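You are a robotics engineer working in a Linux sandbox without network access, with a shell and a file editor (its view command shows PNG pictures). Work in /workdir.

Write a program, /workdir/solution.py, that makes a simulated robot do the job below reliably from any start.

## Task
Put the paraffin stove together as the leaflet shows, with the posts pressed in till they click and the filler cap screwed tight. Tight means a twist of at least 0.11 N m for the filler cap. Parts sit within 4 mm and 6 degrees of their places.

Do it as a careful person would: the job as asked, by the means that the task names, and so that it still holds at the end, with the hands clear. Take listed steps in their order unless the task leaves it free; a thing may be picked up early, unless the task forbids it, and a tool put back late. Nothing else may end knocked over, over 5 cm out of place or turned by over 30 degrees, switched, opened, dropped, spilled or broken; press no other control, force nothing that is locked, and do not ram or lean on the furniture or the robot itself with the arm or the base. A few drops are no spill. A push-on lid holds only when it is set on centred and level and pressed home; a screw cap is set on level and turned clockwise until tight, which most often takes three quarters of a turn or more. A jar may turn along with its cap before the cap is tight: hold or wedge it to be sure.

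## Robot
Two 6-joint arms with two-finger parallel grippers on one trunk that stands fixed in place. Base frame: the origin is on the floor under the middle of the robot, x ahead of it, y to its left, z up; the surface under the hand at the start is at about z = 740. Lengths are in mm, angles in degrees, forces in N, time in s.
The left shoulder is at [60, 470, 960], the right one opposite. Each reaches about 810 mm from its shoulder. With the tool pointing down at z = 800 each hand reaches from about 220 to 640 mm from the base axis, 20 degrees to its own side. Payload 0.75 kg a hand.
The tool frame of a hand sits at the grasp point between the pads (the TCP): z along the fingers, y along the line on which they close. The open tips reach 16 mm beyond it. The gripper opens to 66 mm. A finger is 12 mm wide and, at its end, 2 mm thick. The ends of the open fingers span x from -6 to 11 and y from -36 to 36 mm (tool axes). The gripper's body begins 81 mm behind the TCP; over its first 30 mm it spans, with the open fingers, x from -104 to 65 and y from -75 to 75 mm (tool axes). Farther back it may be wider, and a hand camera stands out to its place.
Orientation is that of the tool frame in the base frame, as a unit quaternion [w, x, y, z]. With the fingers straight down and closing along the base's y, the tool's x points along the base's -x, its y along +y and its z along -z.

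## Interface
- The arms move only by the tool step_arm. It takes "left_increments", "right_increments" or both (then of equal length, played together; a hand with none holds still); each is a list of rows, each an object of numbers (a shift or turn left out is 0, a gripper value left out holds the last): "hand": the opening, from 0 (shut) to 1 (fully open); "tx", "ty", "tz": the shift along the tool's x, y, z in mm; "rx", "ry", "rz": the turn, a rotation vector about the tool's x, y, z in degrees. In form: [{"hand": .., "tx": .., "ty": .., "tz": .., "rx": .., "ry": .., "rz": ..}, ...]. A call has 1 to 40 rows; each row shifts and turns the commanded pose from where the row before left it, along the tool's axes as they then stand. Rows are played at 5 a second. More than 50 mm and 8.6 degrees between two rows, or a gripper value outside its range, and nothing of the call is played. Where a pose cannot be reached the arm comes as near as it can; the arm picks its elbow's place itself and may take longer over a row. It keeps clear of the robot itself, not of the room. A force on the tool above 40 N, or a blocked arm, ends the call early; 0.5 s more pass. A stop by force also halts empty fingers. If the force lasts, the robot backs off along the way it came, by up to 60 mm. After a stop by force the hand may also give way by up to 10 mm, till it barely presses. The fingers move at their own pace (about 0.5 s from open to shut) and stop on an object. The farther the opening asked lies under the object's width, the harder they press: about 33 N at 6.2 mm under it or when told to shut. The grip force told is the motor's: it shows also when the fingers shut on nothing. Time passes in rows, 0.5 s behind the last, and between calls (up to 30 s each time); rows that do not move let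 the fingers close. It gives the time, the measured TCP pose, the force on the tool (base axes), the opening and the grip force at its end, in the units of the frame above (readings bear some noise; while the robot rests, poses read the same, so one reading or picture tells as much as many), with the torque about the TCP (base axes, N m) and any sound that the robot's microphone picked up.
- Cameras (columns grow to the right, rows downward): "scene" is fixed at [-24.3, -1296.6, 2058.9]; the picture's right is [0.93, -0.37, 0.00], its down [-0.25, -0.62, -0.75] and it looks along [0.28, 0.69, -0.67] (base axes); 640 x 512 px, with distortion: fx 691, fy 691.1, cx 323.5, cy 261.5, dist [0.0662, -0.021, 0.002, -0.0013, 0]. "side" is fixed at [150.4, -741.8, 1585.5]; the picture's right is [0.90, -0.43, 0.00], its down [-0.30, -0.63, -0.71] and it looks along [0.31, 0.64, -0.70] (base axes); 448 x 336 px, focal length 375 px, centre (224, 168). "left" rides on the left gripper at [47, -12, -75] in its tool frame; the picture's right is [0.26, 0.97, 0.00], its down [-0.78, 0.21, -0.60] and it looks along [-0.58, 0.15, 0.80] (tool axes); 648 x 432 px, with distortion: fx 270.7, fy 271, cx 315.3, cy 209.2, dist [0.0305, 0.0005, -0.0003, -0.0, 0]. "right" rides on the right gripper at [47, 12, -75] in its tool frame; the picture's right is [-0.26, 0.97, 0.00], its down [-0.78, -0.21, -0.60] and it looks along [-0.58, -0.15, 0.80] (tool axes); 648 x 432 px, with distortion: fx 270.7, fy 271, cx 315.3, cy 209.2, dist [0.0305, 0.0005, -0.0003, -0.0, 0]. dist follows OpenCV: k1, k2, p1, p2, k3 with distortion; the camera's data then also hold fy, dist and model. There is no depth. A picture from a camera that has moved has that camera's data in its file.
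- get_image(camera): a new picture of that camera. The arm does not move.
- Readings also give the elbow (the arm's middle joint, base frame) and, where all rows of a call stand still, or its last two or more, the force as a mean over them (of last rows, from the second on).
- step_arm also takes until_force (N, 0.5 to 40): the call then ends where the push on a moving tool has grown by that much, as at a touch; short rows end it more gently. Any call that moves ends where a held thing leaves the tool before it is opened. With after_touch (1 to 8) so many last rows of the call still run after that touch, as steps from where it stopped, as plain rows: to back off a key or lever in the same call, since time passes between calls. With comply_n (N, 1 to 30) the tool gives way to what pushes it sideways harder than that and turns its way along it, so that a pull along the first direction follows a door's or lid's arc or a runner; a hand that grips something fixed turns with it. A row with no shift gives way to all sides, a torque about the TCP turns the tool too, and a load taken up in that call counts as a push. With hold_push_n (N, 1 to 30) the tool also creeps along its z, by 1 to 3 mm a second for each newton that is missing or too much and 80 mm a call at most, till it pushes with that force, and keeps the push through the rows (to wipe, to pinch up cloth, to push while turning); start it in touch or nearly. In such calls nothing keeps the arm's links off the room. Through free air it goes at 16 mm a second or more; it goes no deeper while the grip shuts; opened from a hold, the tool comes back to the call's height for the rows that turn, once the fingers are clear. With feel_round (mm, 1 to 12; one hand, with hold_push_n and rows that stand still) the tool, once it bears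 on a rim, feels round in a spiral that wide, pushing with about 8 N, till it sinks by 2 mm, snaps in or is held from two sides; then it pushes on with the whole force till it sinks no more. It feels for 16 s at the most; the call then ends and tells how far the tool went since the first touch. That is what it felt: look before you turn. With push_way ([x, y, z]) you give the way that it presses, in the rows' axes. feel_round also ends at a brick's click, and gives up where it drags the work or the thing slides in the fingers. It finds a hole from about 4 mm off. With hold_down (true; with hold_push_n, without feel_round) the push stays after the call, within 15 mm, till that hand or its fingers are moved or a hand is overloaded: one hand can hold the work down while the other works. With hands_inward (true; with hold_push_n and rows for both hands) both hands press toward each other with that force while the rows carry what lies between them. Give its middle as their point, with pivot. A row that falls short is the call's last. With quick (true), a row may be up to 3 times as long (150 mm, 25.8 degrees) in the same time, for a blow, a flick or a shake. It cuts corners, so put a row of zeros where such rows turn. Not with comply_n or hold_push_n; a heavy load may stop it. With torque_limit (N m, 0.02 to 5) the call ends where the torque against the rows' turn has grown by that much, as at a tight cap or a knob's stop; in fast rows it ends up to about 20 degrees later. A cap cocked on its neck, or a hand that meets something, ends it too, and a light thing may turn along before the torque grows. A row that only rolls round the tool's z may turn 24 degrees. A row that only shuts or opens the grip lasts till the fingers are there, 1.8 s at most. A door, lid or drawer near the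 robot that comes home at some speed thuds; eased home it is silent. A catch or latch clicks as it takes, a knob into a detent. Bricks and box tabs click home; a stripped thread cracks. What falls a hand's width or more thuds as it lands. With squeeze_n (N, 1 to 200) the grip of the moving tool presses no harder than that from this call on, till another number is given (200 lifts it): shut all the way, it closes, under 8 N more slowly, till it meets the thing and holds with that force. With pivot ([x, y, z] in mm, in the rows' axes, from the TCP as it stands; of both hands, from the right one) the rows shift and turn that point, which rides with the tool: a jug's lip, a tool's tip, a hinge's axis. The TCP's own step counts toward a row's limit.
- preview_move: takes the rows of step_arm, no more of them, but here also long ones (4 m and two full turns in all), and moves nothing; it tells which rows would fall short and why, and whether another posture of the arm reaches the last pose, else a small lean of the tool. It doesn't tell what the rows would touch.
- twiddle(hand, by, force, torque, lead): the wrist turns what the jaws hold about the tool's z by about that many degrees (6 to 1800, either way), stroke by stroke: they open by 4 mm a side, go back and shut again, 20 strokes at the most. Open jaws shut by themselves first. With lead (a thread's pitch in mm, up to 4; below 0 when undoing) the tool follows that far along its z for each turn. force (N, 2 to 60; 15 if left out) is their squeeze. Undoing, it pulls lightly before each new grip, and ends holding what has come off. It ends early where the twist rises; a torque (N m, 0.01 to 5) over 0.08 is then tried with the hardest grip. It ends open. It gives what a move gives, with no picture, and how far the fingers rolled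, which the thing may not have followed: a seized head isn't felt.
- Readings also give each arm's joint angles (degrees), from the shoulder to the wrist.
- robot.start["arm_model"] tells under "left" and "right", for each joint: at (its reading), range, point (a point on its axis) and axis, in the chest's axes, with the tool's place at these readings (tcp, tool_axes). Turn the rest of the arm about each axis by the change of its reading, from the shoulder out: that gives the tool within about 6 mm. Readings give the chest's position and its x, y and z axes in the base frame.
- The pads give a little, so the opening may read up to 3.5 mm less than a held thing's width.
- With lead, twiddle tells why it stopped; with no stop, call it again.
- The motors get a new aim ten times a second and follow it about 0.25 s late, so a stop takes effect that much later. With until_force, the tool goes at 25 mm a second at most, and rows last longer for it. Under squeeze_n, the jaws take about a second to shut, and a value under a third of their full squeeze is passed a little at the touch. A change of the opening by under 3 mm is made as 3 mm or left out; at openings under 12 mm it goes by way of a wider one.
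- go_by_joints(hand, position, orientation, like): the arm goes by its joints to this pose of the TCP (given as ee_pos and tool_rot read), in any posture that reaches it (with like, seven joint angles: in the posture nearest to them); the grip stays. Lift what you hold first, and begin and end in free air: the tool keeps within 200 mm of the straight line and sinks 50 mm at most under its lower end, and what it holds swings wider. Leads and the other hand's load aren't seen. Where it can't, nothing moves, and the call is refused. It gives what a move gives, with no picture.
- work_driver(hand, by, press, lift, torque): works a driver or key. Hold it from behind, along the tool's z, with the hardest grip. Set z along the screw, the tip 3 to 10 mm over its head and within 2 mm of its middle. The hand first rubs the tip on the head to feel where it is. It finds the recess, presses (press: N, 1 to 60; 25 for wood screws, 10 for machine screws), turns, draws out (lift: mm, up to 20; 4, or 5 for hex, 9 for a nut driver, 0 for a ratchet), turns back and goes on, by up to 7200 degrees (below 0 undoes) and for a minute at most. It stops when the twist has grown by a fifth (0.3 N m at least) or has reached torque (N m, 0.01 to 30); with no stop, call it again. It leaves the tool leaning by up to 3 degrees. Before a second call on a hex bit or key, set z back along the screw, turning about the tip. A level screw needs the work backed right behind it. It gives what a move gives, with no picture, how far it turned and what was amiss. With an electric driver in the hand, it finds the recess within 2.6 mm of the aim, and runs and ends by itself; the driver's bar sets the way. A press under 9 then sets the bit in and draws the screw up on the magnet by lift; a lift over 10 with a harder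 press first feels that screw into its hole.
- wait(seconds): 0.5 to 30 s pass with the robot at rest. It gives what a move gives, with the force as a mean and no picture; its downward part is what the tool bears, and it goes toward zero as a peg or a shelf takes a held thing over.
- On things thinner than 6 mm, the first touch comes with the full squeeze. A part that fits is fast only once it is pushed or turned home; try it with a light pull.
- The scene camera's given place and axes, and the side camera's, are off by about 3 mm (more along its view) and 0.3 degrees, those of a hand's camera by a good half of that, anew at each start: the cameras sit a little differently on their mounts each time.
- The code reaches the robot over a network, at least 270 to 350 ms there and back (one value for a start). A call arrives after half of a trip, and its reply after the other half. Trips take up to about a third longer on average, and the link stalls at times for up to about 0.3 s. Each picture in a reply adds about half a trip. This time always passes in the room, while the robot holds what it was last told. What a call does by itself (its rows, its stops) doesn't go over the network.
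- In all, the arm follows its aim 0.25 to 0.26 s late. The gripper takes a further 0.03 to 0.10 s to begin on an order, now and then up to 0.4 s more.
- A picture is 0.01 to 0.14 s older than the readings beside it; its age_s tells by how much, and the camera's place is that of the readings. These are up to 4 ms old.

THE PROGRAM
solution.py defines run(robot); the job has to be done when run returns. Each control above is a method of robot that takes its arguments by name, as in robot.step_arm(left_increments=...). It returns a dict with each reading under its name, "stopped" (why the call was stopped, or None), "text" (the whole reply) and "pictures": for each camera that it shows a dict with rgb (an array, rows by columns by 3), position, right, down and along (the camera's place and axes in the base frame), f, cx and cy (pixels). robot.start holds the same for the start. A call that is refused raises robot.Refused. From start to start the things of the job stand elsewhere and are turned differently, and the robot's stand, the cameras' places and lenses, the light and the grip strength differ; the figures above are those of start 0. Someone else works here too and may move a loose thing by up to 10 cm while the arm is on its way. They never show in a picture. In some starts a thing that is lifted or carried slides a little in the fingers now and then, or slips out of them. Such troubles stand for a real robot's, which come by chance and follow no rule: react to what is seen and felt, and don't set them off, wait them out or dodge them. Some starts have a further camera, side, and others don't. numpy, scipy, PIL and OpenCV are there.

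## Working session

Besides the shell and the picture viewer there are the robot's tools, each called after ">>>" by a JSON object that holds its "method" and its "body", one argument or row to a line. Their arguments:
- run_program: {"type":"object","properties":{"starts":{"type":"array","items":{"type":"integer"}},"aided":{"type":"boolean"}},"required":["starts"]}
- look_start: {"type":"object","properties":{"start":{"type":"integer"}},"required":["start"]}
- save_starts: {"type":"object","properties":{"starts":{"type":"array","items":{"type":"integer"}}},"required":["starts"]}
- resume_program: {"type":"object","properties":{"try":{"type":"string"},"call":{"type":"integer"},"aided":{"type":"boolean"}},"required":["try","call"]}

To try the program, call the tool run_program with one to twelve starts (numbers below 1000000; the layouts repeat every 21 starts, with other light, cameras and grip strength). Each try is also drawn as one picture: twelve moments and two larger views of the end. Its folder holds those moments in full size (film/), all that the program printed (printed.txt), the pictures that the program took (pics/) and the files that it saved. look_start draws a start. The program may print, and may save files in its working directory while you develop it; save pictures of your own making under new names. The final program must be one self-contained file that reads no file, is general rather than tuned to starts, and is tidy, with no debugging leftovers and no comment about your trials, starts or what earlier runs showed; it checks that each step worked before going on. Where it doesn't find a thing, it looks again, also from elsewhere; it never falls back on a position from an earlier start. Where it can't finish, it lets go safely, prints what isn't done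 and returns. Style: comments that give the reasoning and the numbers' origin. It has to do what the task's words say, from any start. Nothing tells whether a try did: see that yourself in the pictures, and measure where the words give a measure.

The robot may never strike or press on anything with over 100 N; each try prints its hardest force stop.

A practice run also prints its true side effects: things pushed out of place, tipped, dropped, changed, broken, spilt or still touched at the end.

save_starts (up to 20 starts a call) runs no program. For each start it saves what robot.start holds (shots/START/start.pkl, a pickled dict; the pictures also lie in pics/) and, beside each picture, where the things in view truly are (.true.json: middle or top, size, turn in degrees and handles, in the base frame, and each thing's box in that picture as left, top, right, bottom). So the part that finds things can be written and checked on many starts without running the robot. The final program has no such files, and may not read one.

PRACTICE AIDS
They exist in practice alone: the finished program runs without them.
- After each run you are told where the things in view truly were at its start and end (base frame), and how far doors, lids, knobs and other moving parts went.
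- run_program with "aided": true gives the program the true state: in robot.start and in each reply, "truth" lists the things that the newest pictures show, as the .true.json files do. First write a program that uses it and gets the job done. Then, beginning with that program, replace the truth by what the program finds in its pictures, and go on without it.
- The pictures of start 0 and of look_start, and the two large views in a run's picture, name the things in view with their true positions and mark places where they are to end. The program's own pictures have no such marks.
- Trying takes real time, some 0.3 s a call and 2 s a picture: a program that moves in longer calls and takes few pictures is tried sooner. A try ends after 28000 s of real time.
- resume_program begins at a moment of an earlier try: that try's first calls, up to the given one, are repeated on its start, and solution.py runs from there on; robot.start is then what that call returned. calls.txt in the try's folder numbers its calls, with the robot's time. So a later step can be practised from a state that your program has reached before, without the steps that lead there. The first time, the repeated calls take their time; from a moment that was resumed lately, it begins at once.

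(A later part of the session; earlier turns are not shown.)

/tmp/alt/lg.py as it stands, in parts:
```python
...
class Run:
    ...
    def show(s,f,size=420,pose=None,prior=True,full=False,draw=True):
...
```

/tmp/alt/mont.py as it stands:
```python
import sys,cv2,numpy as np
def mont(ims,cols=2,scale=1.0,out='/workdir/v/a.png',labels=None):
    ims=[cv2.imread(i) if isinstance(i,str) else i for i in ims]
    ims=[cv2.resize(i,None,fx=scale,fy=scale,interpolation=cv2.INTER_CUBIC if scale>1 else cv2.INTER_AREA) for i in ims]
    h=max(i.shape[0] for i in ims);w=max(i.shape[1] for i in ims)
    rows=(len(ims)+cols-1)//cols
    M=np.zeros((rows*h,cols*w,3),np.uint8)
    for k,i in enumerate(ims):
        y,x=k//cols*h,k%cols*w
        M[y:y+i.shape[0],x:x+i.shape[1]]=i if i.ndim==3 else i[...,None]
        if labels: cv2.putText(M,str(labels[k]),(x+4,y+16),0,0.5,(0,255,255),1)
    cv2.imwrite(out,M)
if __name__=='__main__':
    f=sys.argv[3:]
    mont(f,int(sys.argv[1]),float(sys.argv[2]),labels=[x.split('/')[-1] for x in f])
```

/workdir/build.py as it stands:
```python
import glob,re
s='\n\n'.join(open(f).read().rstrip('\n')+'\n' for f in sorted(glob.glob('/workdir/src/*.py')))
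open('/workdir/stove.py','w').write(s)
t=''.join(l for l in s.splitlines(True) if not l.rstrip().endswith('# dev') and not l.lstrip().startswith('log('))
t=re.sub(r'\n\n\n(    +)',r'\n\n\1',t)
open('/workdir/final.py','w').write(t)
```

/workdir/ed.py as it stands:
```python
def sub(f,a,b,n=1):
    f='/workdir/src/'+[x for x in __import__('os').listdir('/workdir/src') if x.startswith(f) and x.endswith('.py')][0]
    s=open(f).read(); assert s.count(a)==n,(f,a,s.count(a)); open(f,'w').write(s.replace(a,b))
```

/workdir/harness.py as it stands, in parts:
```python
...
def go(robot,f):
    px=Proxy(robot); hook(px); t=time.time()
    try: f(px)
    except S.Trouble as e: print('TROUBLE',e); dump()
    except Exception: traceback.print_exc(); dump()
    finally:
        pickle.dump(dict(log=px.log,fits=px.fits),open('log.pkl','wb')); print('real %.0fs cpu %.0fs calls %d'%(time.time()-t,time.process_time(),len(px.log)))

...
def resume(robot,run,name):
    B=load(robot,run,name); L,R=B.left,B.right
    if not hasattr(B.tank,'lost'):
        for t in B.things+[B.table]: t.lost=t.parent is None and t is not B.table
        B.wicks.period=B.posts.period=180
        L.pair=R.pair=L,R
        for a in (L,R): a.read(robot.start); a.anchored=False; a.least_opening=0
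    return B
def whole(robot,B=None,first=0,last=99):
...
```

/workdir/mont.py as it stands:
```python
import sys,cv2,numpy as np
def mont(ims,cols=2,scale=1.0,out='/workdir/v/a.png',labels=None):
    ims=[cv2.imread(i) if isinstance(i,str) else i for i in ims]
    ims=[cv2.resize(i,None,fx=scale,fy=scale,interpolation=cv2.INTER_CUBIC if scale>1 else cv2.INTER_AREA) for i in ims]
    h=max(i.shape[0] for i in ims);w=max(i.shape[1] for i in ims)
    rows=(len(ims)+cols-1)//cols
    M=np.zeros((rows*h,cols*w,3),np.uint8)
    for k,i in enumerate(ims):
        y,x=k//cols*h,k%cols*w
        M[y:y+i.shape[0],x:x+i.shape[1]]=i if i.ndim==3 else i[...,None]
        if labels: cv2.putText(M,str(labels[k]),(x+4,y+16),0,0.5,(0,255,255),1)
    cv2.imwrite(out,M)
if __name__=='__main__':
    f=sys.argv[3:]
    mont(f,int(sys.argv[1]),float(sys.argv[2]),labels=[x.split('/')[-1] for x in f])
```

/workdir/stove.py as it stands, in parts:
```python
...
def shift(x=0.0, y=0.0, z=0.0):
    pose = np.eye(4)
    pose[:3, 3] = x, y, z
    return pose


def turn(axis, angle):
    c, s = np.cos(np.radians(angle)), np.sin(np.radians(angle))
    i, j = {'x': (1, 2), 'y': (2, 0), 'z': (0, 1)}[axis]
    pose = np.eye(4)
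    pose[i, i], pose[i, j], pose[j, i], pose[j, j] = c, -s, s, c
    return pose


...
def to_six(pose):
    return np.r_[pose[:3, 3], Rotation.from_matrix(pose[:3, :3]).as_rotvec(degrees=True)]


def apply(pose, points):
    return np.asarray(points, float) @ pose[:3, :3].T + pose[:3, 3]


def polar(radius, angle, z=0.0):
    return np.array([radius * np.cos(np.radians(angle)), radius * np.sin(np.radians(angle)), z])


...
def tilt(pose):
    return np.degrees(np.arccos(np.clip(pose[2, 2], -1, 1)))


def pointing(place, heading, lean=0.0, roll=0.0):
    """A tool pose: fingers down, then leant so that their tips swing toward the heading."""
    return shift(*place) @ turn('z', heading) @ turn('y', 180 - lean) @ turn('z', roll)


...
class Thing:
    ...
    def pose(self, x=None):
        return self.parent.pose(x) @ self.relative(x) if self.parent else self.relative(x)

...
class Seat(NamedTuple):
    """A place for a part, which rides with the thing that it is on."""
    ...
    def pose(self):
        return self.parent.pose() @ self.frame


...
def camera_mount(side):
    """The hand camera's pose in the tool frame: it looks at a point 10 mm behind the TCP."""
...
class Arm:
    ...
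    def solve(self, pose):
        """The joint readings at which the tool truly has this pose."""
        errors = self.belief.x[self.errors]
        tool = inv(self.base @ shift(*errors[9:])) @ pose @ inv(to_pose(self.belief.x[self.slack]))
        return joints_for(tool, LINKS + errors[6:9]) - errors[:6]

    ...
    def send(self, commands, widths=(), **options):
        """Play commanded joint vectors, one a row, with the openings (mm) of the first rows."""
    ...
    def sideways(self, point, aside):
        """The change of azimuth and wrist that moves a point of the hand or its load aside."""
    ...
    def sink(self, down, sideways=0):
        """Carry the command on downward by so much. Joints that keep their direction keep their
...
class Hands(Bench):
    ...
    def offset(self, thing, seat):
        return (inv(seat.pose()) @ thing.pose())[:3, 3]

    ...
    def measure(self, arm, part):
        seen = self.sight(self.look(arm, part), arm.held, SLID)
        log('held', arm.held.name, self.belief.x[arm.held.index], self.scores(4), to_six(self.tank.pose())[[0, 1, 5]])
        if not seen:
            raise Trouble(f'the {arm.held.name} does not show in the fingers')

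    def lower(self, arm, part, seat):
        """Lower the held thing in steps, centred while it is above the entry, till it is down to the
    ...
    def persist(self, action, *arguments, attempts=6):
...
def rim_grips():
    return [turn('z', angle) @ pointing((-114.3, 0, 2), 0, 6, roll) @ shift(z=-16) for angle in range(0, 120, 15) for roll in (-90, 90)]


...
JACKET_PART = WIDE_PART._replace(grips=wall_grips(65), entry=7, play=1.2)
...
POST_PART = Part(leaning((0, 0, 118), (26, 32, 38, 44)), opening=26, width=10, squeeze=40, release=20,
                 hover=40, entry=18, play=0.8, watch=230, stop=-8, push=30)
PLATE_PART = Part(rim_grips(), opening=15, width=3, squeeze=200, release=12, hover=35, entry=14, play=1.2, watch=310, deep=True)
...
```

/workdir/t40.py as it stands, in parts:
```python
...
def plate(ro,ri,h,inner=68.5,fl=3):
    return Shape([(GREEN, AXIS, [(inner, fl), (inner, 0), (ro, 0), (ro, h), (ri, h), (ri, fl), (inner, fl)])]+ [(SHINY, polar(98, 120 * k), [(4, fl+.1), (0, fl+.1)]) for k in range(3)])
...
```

View /workdir/v/a.png

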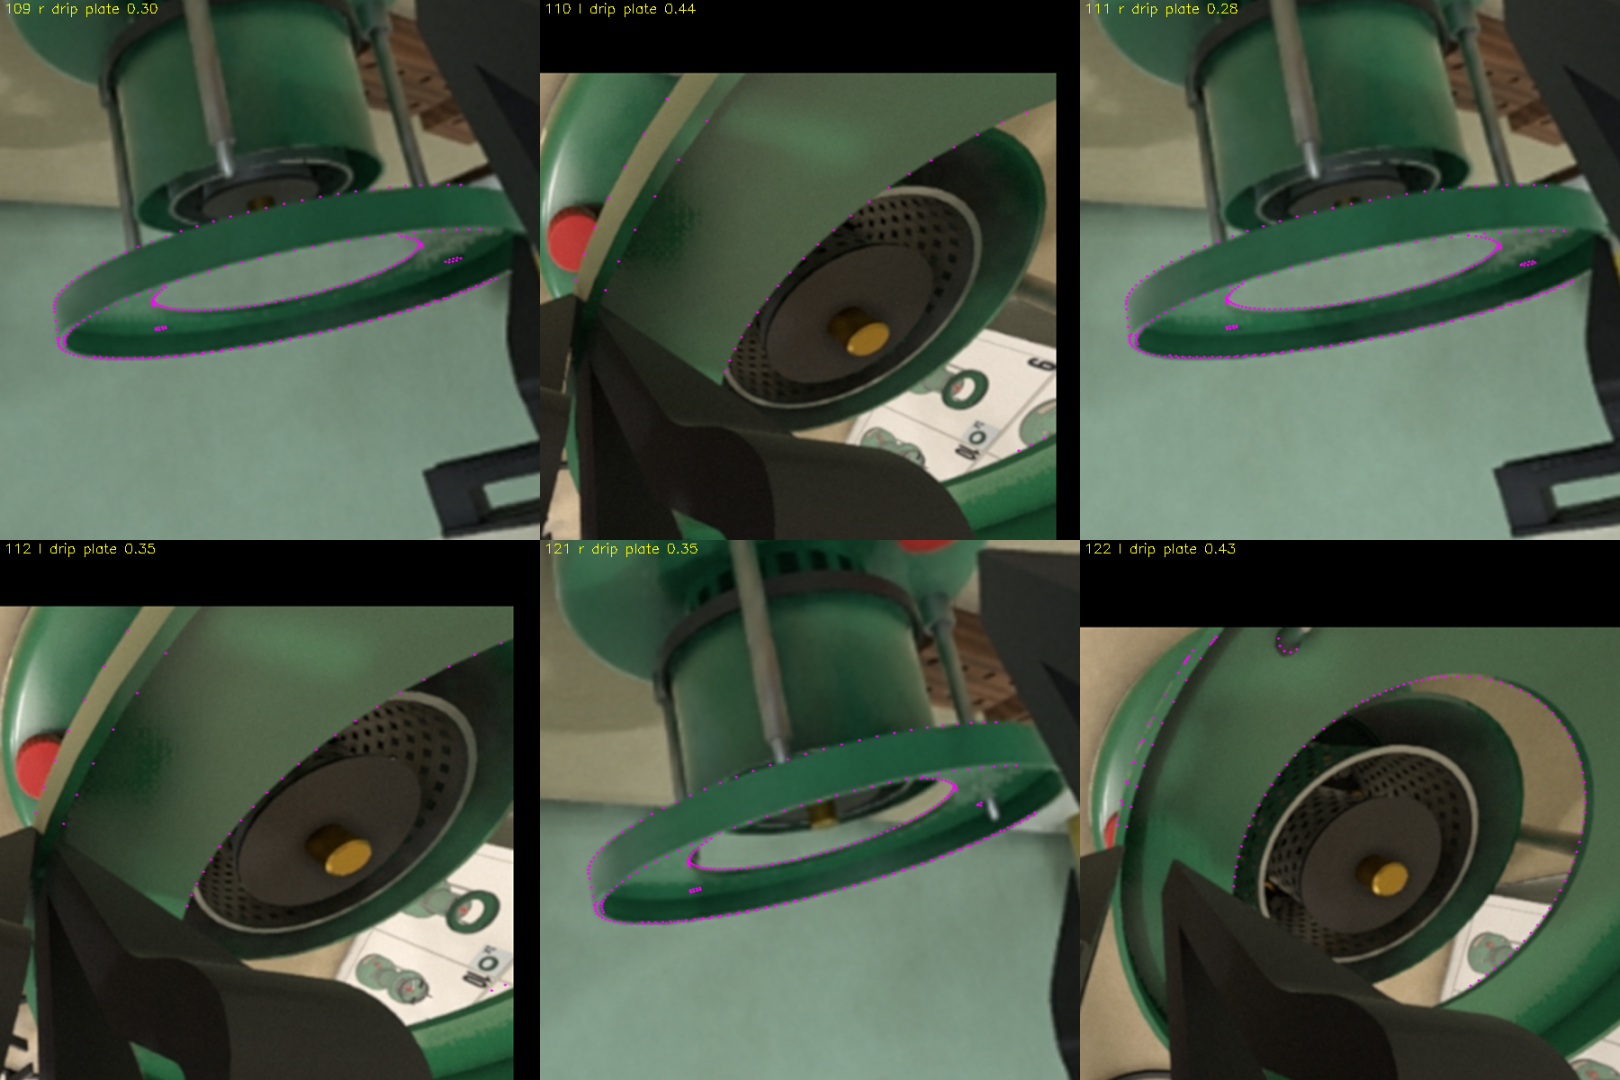

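```bash
cd /workdir; python3 - <<'E'
from ed import sub
sub('h',"""def rim_grips():
    return [turn('z', angle) @ pointing((-114.3, 0, 2), 0, 6, roll) @ shift(z=-16) for angle in range(0, 120, 15) for roll in (-90, 90)]
""","""def rim_grips():
    \"\"\"Pinch the rim, leaning in against the plate's sag, with one of its holes right under the camera.\"\"\"
    return [turn('z', 60 + side * angle) @ pointing((-114.3, 0, 2), 0, 6, -90 * side) @ shift(z=-16)
            for angle in (14, 19) for side in (-1, 1)]
""")
sub('g',"""    deep: bool = False  # whether the fingers feel their way down, to get all the hold that there is
""","""    deep: bool = False   # the fingers feel their way down, to get all the hold that there is
    heavy: bool = False  # it tips in the grip before a snag can be felt
""")
sub('h',"watch=310, deep=True)","watch=310, deep=True, heavy=True)")
sub('h',"play=1.5, watch=280)","play=1.5, watch=280, heavy=True)")
sub('g',"""        if self.lower(arm, part, seat) > max(part.stop, 0) + (9 if part.push else 4):
""","""        height = self.lower(arm, part, seat)
        if part.heavy:
            self.measure(arm, part)
            height = self.offset(arm.held, seat)[2] + tilt(arm.held.pose()) / 2
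        if height > max(part.stop, 0) + (9 if part.push else 4):
""")
sub('h',"""        self.persist(self.fit, arm, thing, part, Seat(self.tank, shift(x, y, z)))
""","""        self.persist(self.fit, arm, thing, part, Seat(self.tank, shift(x, y, z)))
        if part in (JACKET_PART, POST_PART, PLATE_PART):
            self.tank.marks.append(thing)
""".replace("part in (JACKET_PART, POST_PART, PLATE_PART)","thing.name in ('heat jacket', 'post', 'drip plate')"))
sub('h',"        self.tank.marks = [self.plate]\n","")
sub('h',"""        start, squeeze, twists, tight = arm.command, 12, [], 0
        while tight < 2 and len(twists) < 36:
            arm.send(""","""        start, squeeze, twists, tight = arm.command, 12, [], 0
        while tight < 2 and len(twists) < 36:
            drift = arm.pose()[2, 3] - (seat.pose() @ grip)[2, 3]
            if drift > 2:
                start = start + 0.4 * drift * (arm.solve(shift(z=-1) @ arm.pose()) - arm.q)
            arm.send(""")
E
python3 build.py; python3 - <<'E'
from stove import *
np.set_printoptions(precision=1,suppress=True)
for g in rim_grips(): print([apply(inv(g),polar(98,120*k,3)) for k in range(3)])
E
cat > solution.py <<'E'
import sys; sys.path.insert(0,'/workdir')
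from harness import *
def f(robot):
    B=resume(robot,'035_start2','s4'); B.tank.marks=[t for t in B.things if t.name in ('heat jacket','post')]; B.plate.shape=S.PLATE
    print('plate',S.to_six(B.plate.pose()))
    whole(robot,B,5)
def run(robot): go(robot,f)
E
```

```text
[array([-70.5, 181.5,  34.1]), array([ 94.2, 140.6,  29.8]), array([-23.7,  19.2,  17. ])]
[array([  94.2, -140.6,   29.8]), array([ -70.5, -181.5,   34.1]), array([-23.7, -19.2,  17. ])]
[array([-64.3, 187.3,  34.7]), array([ 96.2, 132.4,  28.9]), array([-31.9,  21.6,  17.3])]
[array([  96.2, -132.4,   28.9]), array([ -64.3, -187.3,   34.7]), array([-31.9, -21.6,  17.3])]
```

```bash
cd /workdir; python3 - <<'E'
from ed import sub
sub('h',"0, 6, -90 * side)","0, 6, 90 * side)")
E
python3 build.py; python3 - <<'E'
from stove import *
np.set_printoptions(precision=1,suppress=True)
for g in rim_grips():
    h=min((apply(inv(g),polar(98,120*k,3)) for k in range(3)),key=norm); c=apply(inv(camera_mount(1)),h); print(h,c[:2]/c[2]*271+(320,212))
E
```

```text
[ 23.7 -19.2  17. ] [281.   90.9]
[23.7 19.2 17. ] [392.6 122.1]
[ 31.9 -21.6  17.3] [277.9  60.2]
[31.9 21.6 17.3] [409.8  99.5]
```

>>> {"method": "resume_program", "body": {
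  "try": "035_start2",
  "call": 462
}}

```text
start 2: the program ran to its end; ended at 1064 s after 70 calls; force stops 0; side effects: none; picture: runs/036_start2/film.png
truly, at the start (base frame, mm): stove tank middle [511.0, 29.0, 790.0], turned -99.0 degrees; wick middle [552.0, 307.0, 803.0], turned -91.0 degrees; wick middle [551.0, 273.0, 803.0], turned -91.0 degrees; wick middle [551.0, 239.0, 803.0], turned -91.0 degrees; wick middle [551.0, 205.0, 803.0], turned -91.0 degrees; wick middle [588.0, 307.0, 803.0], turned -91.0 degrees; wick middle [587.0, 273.0, 803.0], turned -91.0 degrees; wick middle [587.0, 239.0, 803.0], turned -91.0 degrees; wick middle [587.0, 205.0, 803.0], turned -91.0 degrees; narrow sleeve middle [423.0, -165.0, 780.0], turned -72.0 degrees; wide sleeve middle [545.0, -336.0, 780.0], turned -86.0 degrees; heat jacket middle [545.0, -197.0, 780.0], turned -91.0 degrees; flame spreader middle [314.0, -152.0, 752.0], turned -120.0 degrees; drip plate middle [385.0, 361.0, 748.0], turned -83.0 degrees; pot support middle [358.0, -323.0, 756.0], turned -95.0 degrees; post middle [605.0, 454.0, 814.0], turned -97.0 degrees
truly, at the end (base frame, mm): stove tank middle [514.0, 26.0, 790.0], turned -100.0 degrees; wick middle [551.0, 35.0, 803.0], turned -84.0 degrees; wick middle [533.0, 58.0, 803.0], turned -93.0 degrees; wick middle [505.0, 63.0, 803.0], turned -53.0 degrees; wick middle [476.0, 18.0, 803.0], turned -132.0 degrees; wick middle [481.0, 46.0, 803.0], turned -67.0 degrees; wick middle [493.0, -6.0, 803.0], turned -67.0 degrees; wick middle [522.0, -11.0, 803.0], turned -60.0 degrees; wick middle [546.0, 6.0, 803.0], turned -116.0 degrees; narrow sleeve middle [514.0, 26.0, 872.0], turned 156.0 degrees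; wide sleeve middle [513.0, 27.0, 872.0], turned -173.0 degrees; heat jacket middle [514.0, 27.0, 872.0], turned -107.0 degrees; flame spreader middle [514.0, 27.0, 916.0], turned 90.0 degrees; drip plate middle [513.0, 25.0, 926.0], turned -99.0 degrees; pot support middle [515.0, 25.0, 937.0], turned 169.0 degrees; post middle [451.0, -50.0, 864.0], turned -136.0 degrees
plate [379.9  362.23 736.87  -0.15   0.11   7.02]
plan drip plate left 14.4 6.0 [  6.  30. 125. -18.  24.  -0.] [-33.  52.  40.  -9.  83. -36.]
miss [ 0.37 -2.06 -0.37] [-0.3   0.02  0.14 -0.6  -0.4   0.43] [ 0.36 -0.21  0.23  0.18]
miss [ 0.4  -1.06 -0.36] [-0.4   0.07  0.11 -0.33 -0.46 -0.24] [ 0.37 -0.19  0.22  0.17]
grasp [ 0.07 -1.83 -2.75] opening 3.4 [0.62]
held drip plate [-1.09 -0.36 -0.49 -0.66 -0.67 -0.26] [0.56, 0.0, 0.34, 0.32] [509.9   27.78  -9.63]
  lower 1.8,2.5,3.5 -0.2,1.2,-0.5 -0.0,0.0,-0.0 1.0,-0.7,0.3 -2.6,0.9,-8.3 -1.5,-0.1,-5.8 0.6,0.1,-13.5 1.1,0.1,-16.0/6 z -2.0 tilt 0.3 [ 2.9 -1.9  5.6]
held drip plate [-1.16  0.14 -5.15  0.53  1.78 -0.88] [0.05, 0.02, 0.08, 0.35] [509.92  27.8   -9.61]
Trying again, as the drip plate did not go in.
held drip plate [-1.98  0.66  0.3   3.62  3.84 -0.34] [0.55, 0.0, 0.24, 0.31] [510.01  27.86  -9.61]
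  lower 1.5,-0.5,15.6 -0.2,0.2,6.9 -0.4,1.1,3.0 -0.3,0.3,1.4 -0.4,-0.1,-1.5 -0.1,-0.5,-4.1 -0.8,-0.8,-9.6 0.5,-0.3,-12.1/5 z 1.9 tilt 0.5 [ 0.7 -1.3  3.4]
held drip plate [-2.22  0.75  0.08  4.15  3.84  0.02] [0.63, 0.0, 0.39, 0.32] [510.16  27.9   -9.61]
check drip plate [ 1.26 -0.71  0.99  0.23 -0.42 -0.2 ] [0.58, 0.0, 0.37, 0.49]
== saved s5 at call 506 t=1008.0
plan pot support right -1.6 35.0 [   4.   46.   98.   31.   61. -144.] [ 52.  47.  54. -13.  44.  26.]
miss [ 0.45  0.01 -0.23] [ 0.14 -0.04 -0.05 -0.26 -0.18  0.42] [ 0.18 -0.35 -0.17  0.1 ]
grasp [ 0.26 -0.21  0.12] opening 5.6 [0.49, 0.37]
held pot support [-1.17  0.27  1.22  0.16 -0.4   0.34] [0.41, 0.45, 0.31, 0.12] [509.81  27.28  -9.46]
  lower -1.3,-1.8,1.9 -0.3,-0.2,0.6 0.0,0.8,0.9 -0.2,0.3,-2.6 0.0,0.6,-5.6 0.2,-0.2,-12.0/4 0.2,-0.1,-14.2/4 0.5,0.3,-14.8/7 z -0.8 tilt 0.4 [0.8 0.6 4.1]
held pot support [-0.41 -0.15  0.66  0.08 -1.04  0.09] [0.44, 0.41, 0.26, 0.2] [510.08  27.39  -9.52]
check pot support [ 1.86 -0.6   0.18  0.06 -0.42 -1.39] [0.31, 0.29, 0.26, 0.21]
== saved s6 at call 530 t=1053.6
real 200s cpu 9s calls 71
```

```bash
cd /workdir; python3 - <<'E'
from lg import *
r=Run('036')
fs=[f for f in r.fits if f['name']=='drip plate']
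print([(f['n'],round(float(f['score']),2)) for f in fs])
print([(f['n'],f['name'][:3],round(float(f['score']),2)) for f in r.fits[:36]])
mont([r.show(f,size=560,prior=True) for f in fs[1:3]+fs[5:9]],cols=3,scale=1)
E
```

```text
[(1, 0.62), (2, 0.34), (3, 0.32), (4, 0.05), (5, 0.02), (4, 0.08), (5, 0.35), (6, 0.24), (7, 0.31), (8, 0.39), (9, 0.32), (10, 0.37), (11, 0.49), (13, 0.41), (14, 0.45), (15, 0.44), (16, 0.41), (17, 0.31), (18, 0.29)]
[(1, 'dri', 0.62), (2, 'tan', 0.24), (3, 'tan', 0.31), (2, 'hea', 0.27), (3, 'hea', 0.0), (2, 'pos', 0.45), (3, 'pos', 0.0), (2, 'pos', 0.49), (3, 'pos', 0.0), (2, 'pos', 0.56), (3, 'pos', 0.0), (2, 'dri', 0.34), (3, 'dri', 0.32), (4, 'tan', 0.25), (5, 'tan', 0.5), (4, 'hea', 0.16), (5, 'hea', 0.09), (4, 'pos', 0.28), (5, 'pos', 0.0), (4, 'pos', 0.46), (5, 'pos', 0.2), (4, 'pos', 0.56), (5, 'pos', 0.0), (4, 'dri', 0.05), (5, 'dri', 0.02), (4, 'dri', 0.08), (5, 'dri', 0.35), (6, 'tan', 0.25), (7, 'tan', 0.55), (6, 'hea', 0.29), (7, 'hea', 0.0), (6, 'pos', 0.48), (7, 'pos', 0.0), (6, 'pos', 0.48), (7, 'pos', 0.0), (6, 'pos', 0.55)]
```

View /workdir/v/a.png

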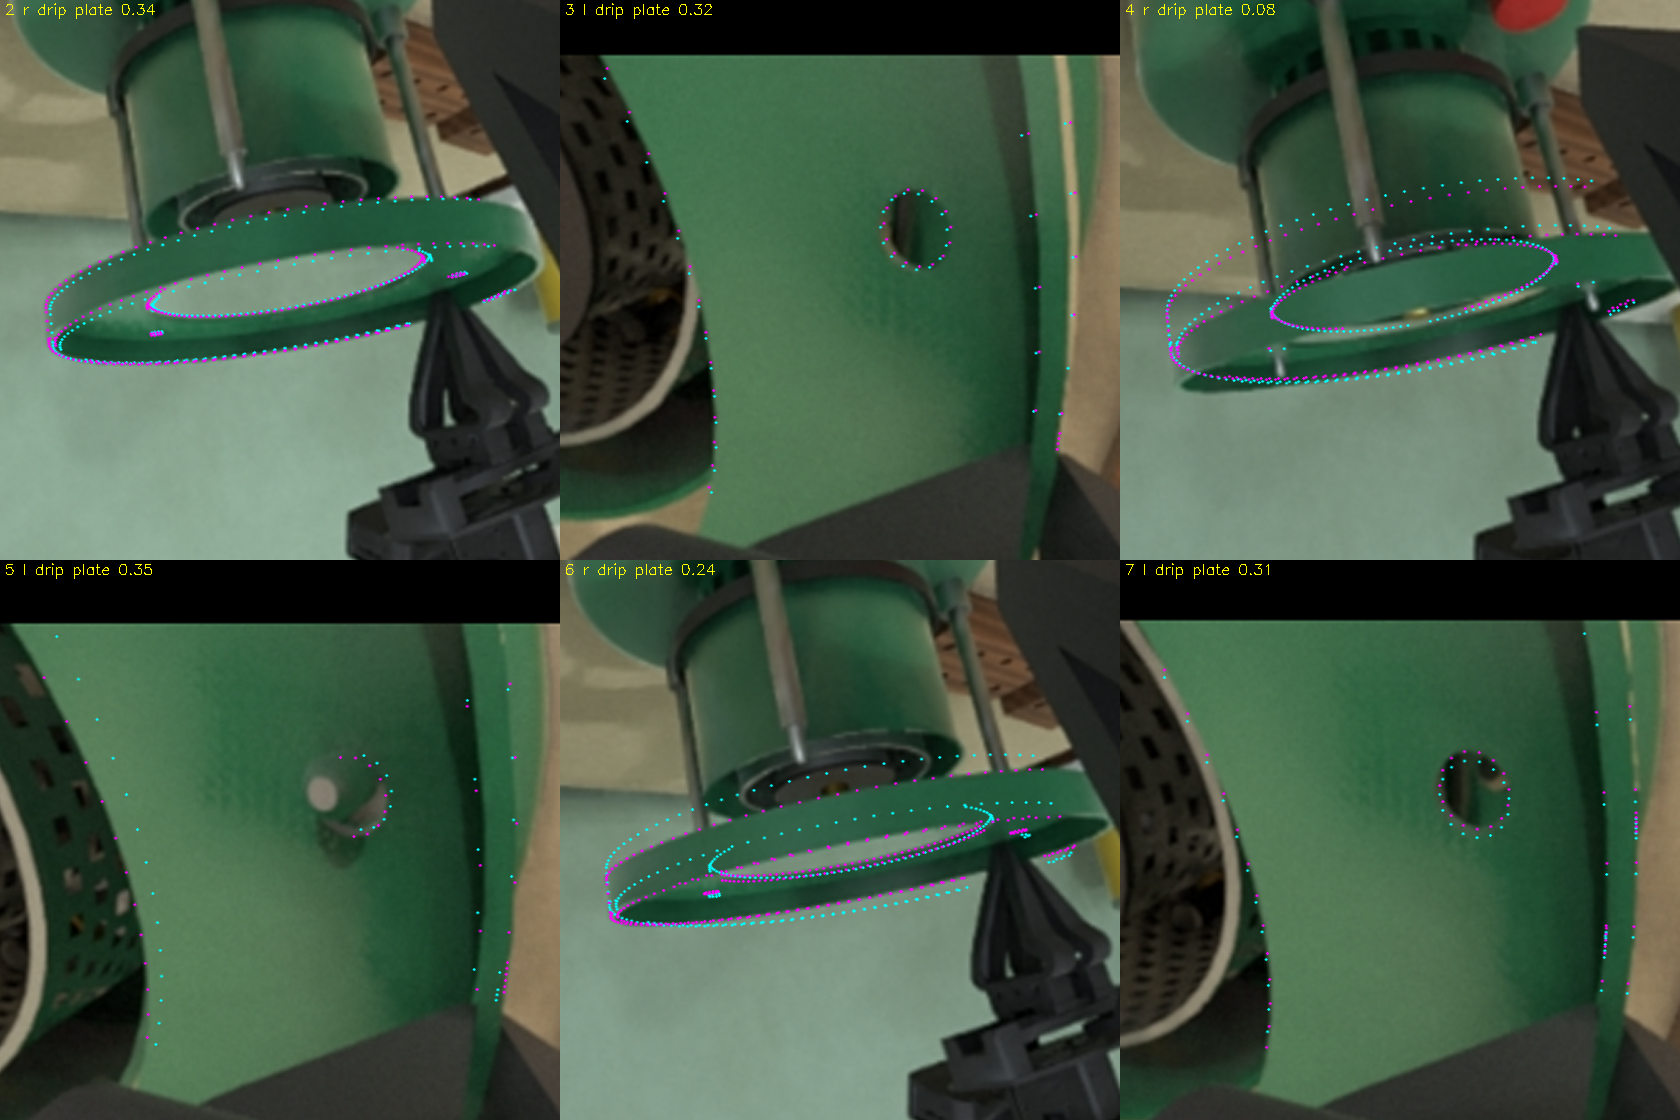

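```bash
cd /workdir; python3 - <<'E'
from lg import *
r=Run('036')
k=[i for i,e in enumerate(r.log) if e[0]=='get_image']
print(k)
for i,(n,kw,rep) in list(enumerate(r.log))[k[2]-3:k[7]+1]:
    if n=='get_image': print('pic'); continue
    rows=kw.get('left_increments',[]); tot=np.sum([[x[a] for a in ('tx','ty','tz','rx','ry','rz')] for x in rows],0) if rows else None
    print(i,rep.get('left_ee_pos'),rep.get('left_ft_force'),rep.get('left_wrist_torque'),rep.get('left_joint angles'),len(rows),tot)
E
```

```text
[2, 13, 14, 24, 25, 28, 29, 39, 40, 43, 44, 47, 52, 53, 63, 64, 67, 68]
11 [347.9, 469.4, 805.0] [-0.7, -0.3, -3.7] [0.36, 0.07, 0.05] [-6.0, 9.0, 0.0, 135.7, 15.8, 34.2, 4.3] 9 [ -0.59 -11.81 -50.79   0.98  -0.09   0.41]
12 [510.7, 144.5, 974.1] [-3.8, 2.6, -4.1] [0.3, -0.07, 0.04] [32.8, 41.0, 0.0, 44.4, 8.4, 90.4, 36.8] 29 [ -83.8  -386.48 -112.94    1.19    4.44   19.55]
pic
pic
15 [509.4, 145.0, 958.5] [-0.9, 0.7, -4.4] [0.26, -0.07, 0.0] [32.5, 40.7, 0.0, 48.0, 9.4, 87.6, 35.7] 5 [1.57 1.7  8.55 0.86 0.6  0.21]
16 [509.6, 144.7, 957.0] [4.7, -2.7, -0.9] [0.41, 0.1, -0.03] [32.5, 40.7, 0.0, 48.3, 9.5, 87.2, 35.7] 2 [-0.14  0.2   1.37  0.22 -0.32 -0.02]
17 [507.9, 143.6, 953.2] [0.7, 0.0, -4.3] [0.29, -0.09, 0.01] [32.7, 40.7, 0.0, 49.0, 9.5, 86.7, 35.7] 2 [ 2.32 -1.99  2.33 -0.13  0.25  0.3 ]
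18 [507.8, 142.5, 953.5] [1.3, -0.7, -2.6] [0.38, 0.11, -0.03] [32.8, 40.7, 0.0, 49.0, 9.5, 86.6, 35.7] 2 [-0.21  0.31  5.81 -0.1   0.14 -0.01]
19 [508.8, 141.7, 953.5] [2.3, -1.5, -2.1] [0.37, 0.14, -0.02] [32.8, 40.7, 0.0, 49.0, 9.5, 86.2, 35.7] 2 [-0.15  0.48  2.82  0.01 -0.02 -0.03]
20 [506.2, 143.5, 946.1] [5.7, -3.7, -2.1] [0.41, 0.11, 0.05] [32.8, 40.7, 0.0, 50.4, 9.5, 85.8, 35.5] 2 [ 1.71  1.49  0.58 -0.37  0.51 -0.04]
21 [506.8, 142.5, 947.9] [-4.2, 3.1, -4.0] [0.38, 0.12, -0.03] [32.8, 40.7, 0.0, 50.1, 9.5, 85.6, 35.6] 2 [-2.42  0.06  7.72  0.12 -0.18 -0.1 ]
22 [508.9, 142.4, 939.7] [4.4, -1.5, -1.5] [0.35, 0.08, -0.03] [32.7, 40.8, 0.0, 51.5, 9.5, 83.8, 35.3] 3 [-2.59  3.03  4.3   0.1  -0.21 -0.25]
23 [509.7, 142.4, 936.8] [2.9, -1.9, 5.6] [0.26, 0.29, -0.06] [32.6, 40.8, 0.0, 52.1, 9.7, 83.0, 35.0] 2 [ 0.05  1.55  7.82 -0.33  0.45 -0.11]
pic
pic
26 [507.8, 142.5, 962.6] [3.3, -2.5, -1.9] [0.43, 0.08, -0.05] [33.6, 39.4, 0.0, 49.5, 7.1, 86.1, 36.2] 8 [  1.75  -6.97 -36.17  -0.56  -3.06   0.98]
27 [508.1, 142.4, 961.7] [4.7, -3.6, -1.8] [0.45, 0.07, -0.02] [33.6, 39.3, 0.0, 49.7, 7.2, 85.8, 36.1] 4 [ 0.13 -0.08 -0.88  0.07 -0.07  0.02]
pic
pic
30 [506.6, 142.2, 965.7] [-0.9, 1.4, -3.6] [0.3, -0.01, 0.03] [35.1, 39.0, 0.0, 49.3, 3.4, 86.2, 38.1] 6 [ 1.83 -0.08  2.76 -3.15 -2.03 -0.41]
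31 [507.8, 141.1, 966.9] [3.4, -2.9, -1.0] [0.38, 0.13, 0.0] [35.1, 39.0, 0.0, 49.1, 3.4, 86.0, 38.2] 2 [ 0.02  0.01 -0.4   0.32 -0.41 -0.03]
32 [506.4, 141.9, 958.7] [5.3, -3.6, -1.8] [0.37, 0.15, -0.01] [35.1, 39.0, 0.0, 50.6, 3.4, 85.0, 38.3] 2 [ 0.98  0.74  1.91 -0.11  0.13 -0.01]
33 [506.4, 142.7, 955.4] [3.7, -2.0, -1.9] [0.34, 0.16, 0.02] [35.1, 39.0, 0.0, 51.3, 3.2, 84.5, 38.3] 2 [ 0.29  0.87  9.33 -0.38  0.47 -0.07]
34 [506.6, 141.9, 953.6] [3.0, -1.2, -2.0] [0.38, 0.12, -0.04] [35.2, 39.1, 0.0, 51.6, 3.2, 84.0, 38.3] 2 [ 0.96 -1.56  2.97 -0.03  0.08  0.18]
35 [506.6, 141.6, 950.5] [2.1, -2.3, -2.0] [0.36, 0.01, 0.03] [35.2, 39.1, 0.0, 52.2, 3.2, 83.3, 38.2] 2 [ 0.02  0.29  4.57 -0.06  0.07 -0.04]
36 [507.1, 141.2, 947.7] [1.4, -1.2, -1.3] [0.44, 0.09, -0.01] [35.2, 39.1, 0.0, 52.7, 3.2, 82.6, 38.2] 2 [ 0.08  0.59  5.26 -0.13  0.15 -0.06]
37 [506.4, 141.0, 942.1] [1.5, -1.0, -2.0] [0.4, 0.1, -0.01] [35.2, 39.1, 0.0, 53.7, 3.2, 81.7, 38.2] 3 [ 0.3   1.17  8.77 -0.14  0.15 -0.11]
38 [507.4, 141.3, 939.2] [0.7, -1.3, 3.4] [0.36, 0.3, -0.02] [35.0, 39.2, 0.0, 54.2, 3.5, 81.0, 38.1] 2 [-1.86  3.3   6.37 -0.23  0.22 -0.4 ]
pic
```

```bash
cd /workdir; python3 - <<'E'
from ed import sub
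sub('g',"strain = 0.15 * max(0, 45 - q[2])","strain = 0.12 * max(0, 65 - q[2])")
sub('g',"if merit > -8:","if merit > -10:")
sub('g',"""            height = self.offset(arm.held, seat)[2] + tilt(arm.held.pose()) / 2
""","""            # It will drop home once its highest side is well down the spigots.
            height = self.offset(arm.held, seat)[2] + 1.7 * tilt(arm.held.pose()) - 4
""")
sub('g',"""        for _ in range(40):
            x, y, z = self.offset(thing, seat)
""","""        for step in range(40):
            x, y, z = self.offset(thing, seat)
""")
sub('g',"""            arm.sink(down, arm.sideways(thing.pose()[:3, 3], seat.pose()[:2, :2] @ (x, y) * (-0.7 if z > part.entry - 1 else -0.4)))
""","""            aside = seat.pose()[:2, :2] @ (x, y) * (-0.7 if z > part.entry - 1 else -0.4)
            if part.heavy and 4 < z < part.entry - 1:
                # Circling lets it slip off a spigot's flat tip.
                down, aside = 2, aside + polar(1.5, 100 * step)[:2]
            arm.sink(down, arm.sideways(thing.pose()[:3, 3], aside))
""")
E
python3 build.py
cat > solution.py <<'E'
import sys; sys.path.insert(0,'/workdir')
import harness
def run(robot): harness.go(robot,harness.whole)
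E
cat > rep.sh <<'E'
#!/bin/bash
# short report of runs
for d in /workdir/runs/$1*; do echo "#### $d"; grep -i 'Trying\|TROUBLE\|Error\|Traceback\|== saved\|^real\|stopped\|thud\|crack\|pop\|Stopped\|not clear\|put together' $d/printed.txt | grep -v "^stopped" | cut -c1-${2:-150} | awk '/== saved/{printf "%s@%s ",$3,$6; next} {print}'; done
E
chmod +x rep.sh
```

```text
(no output)
```

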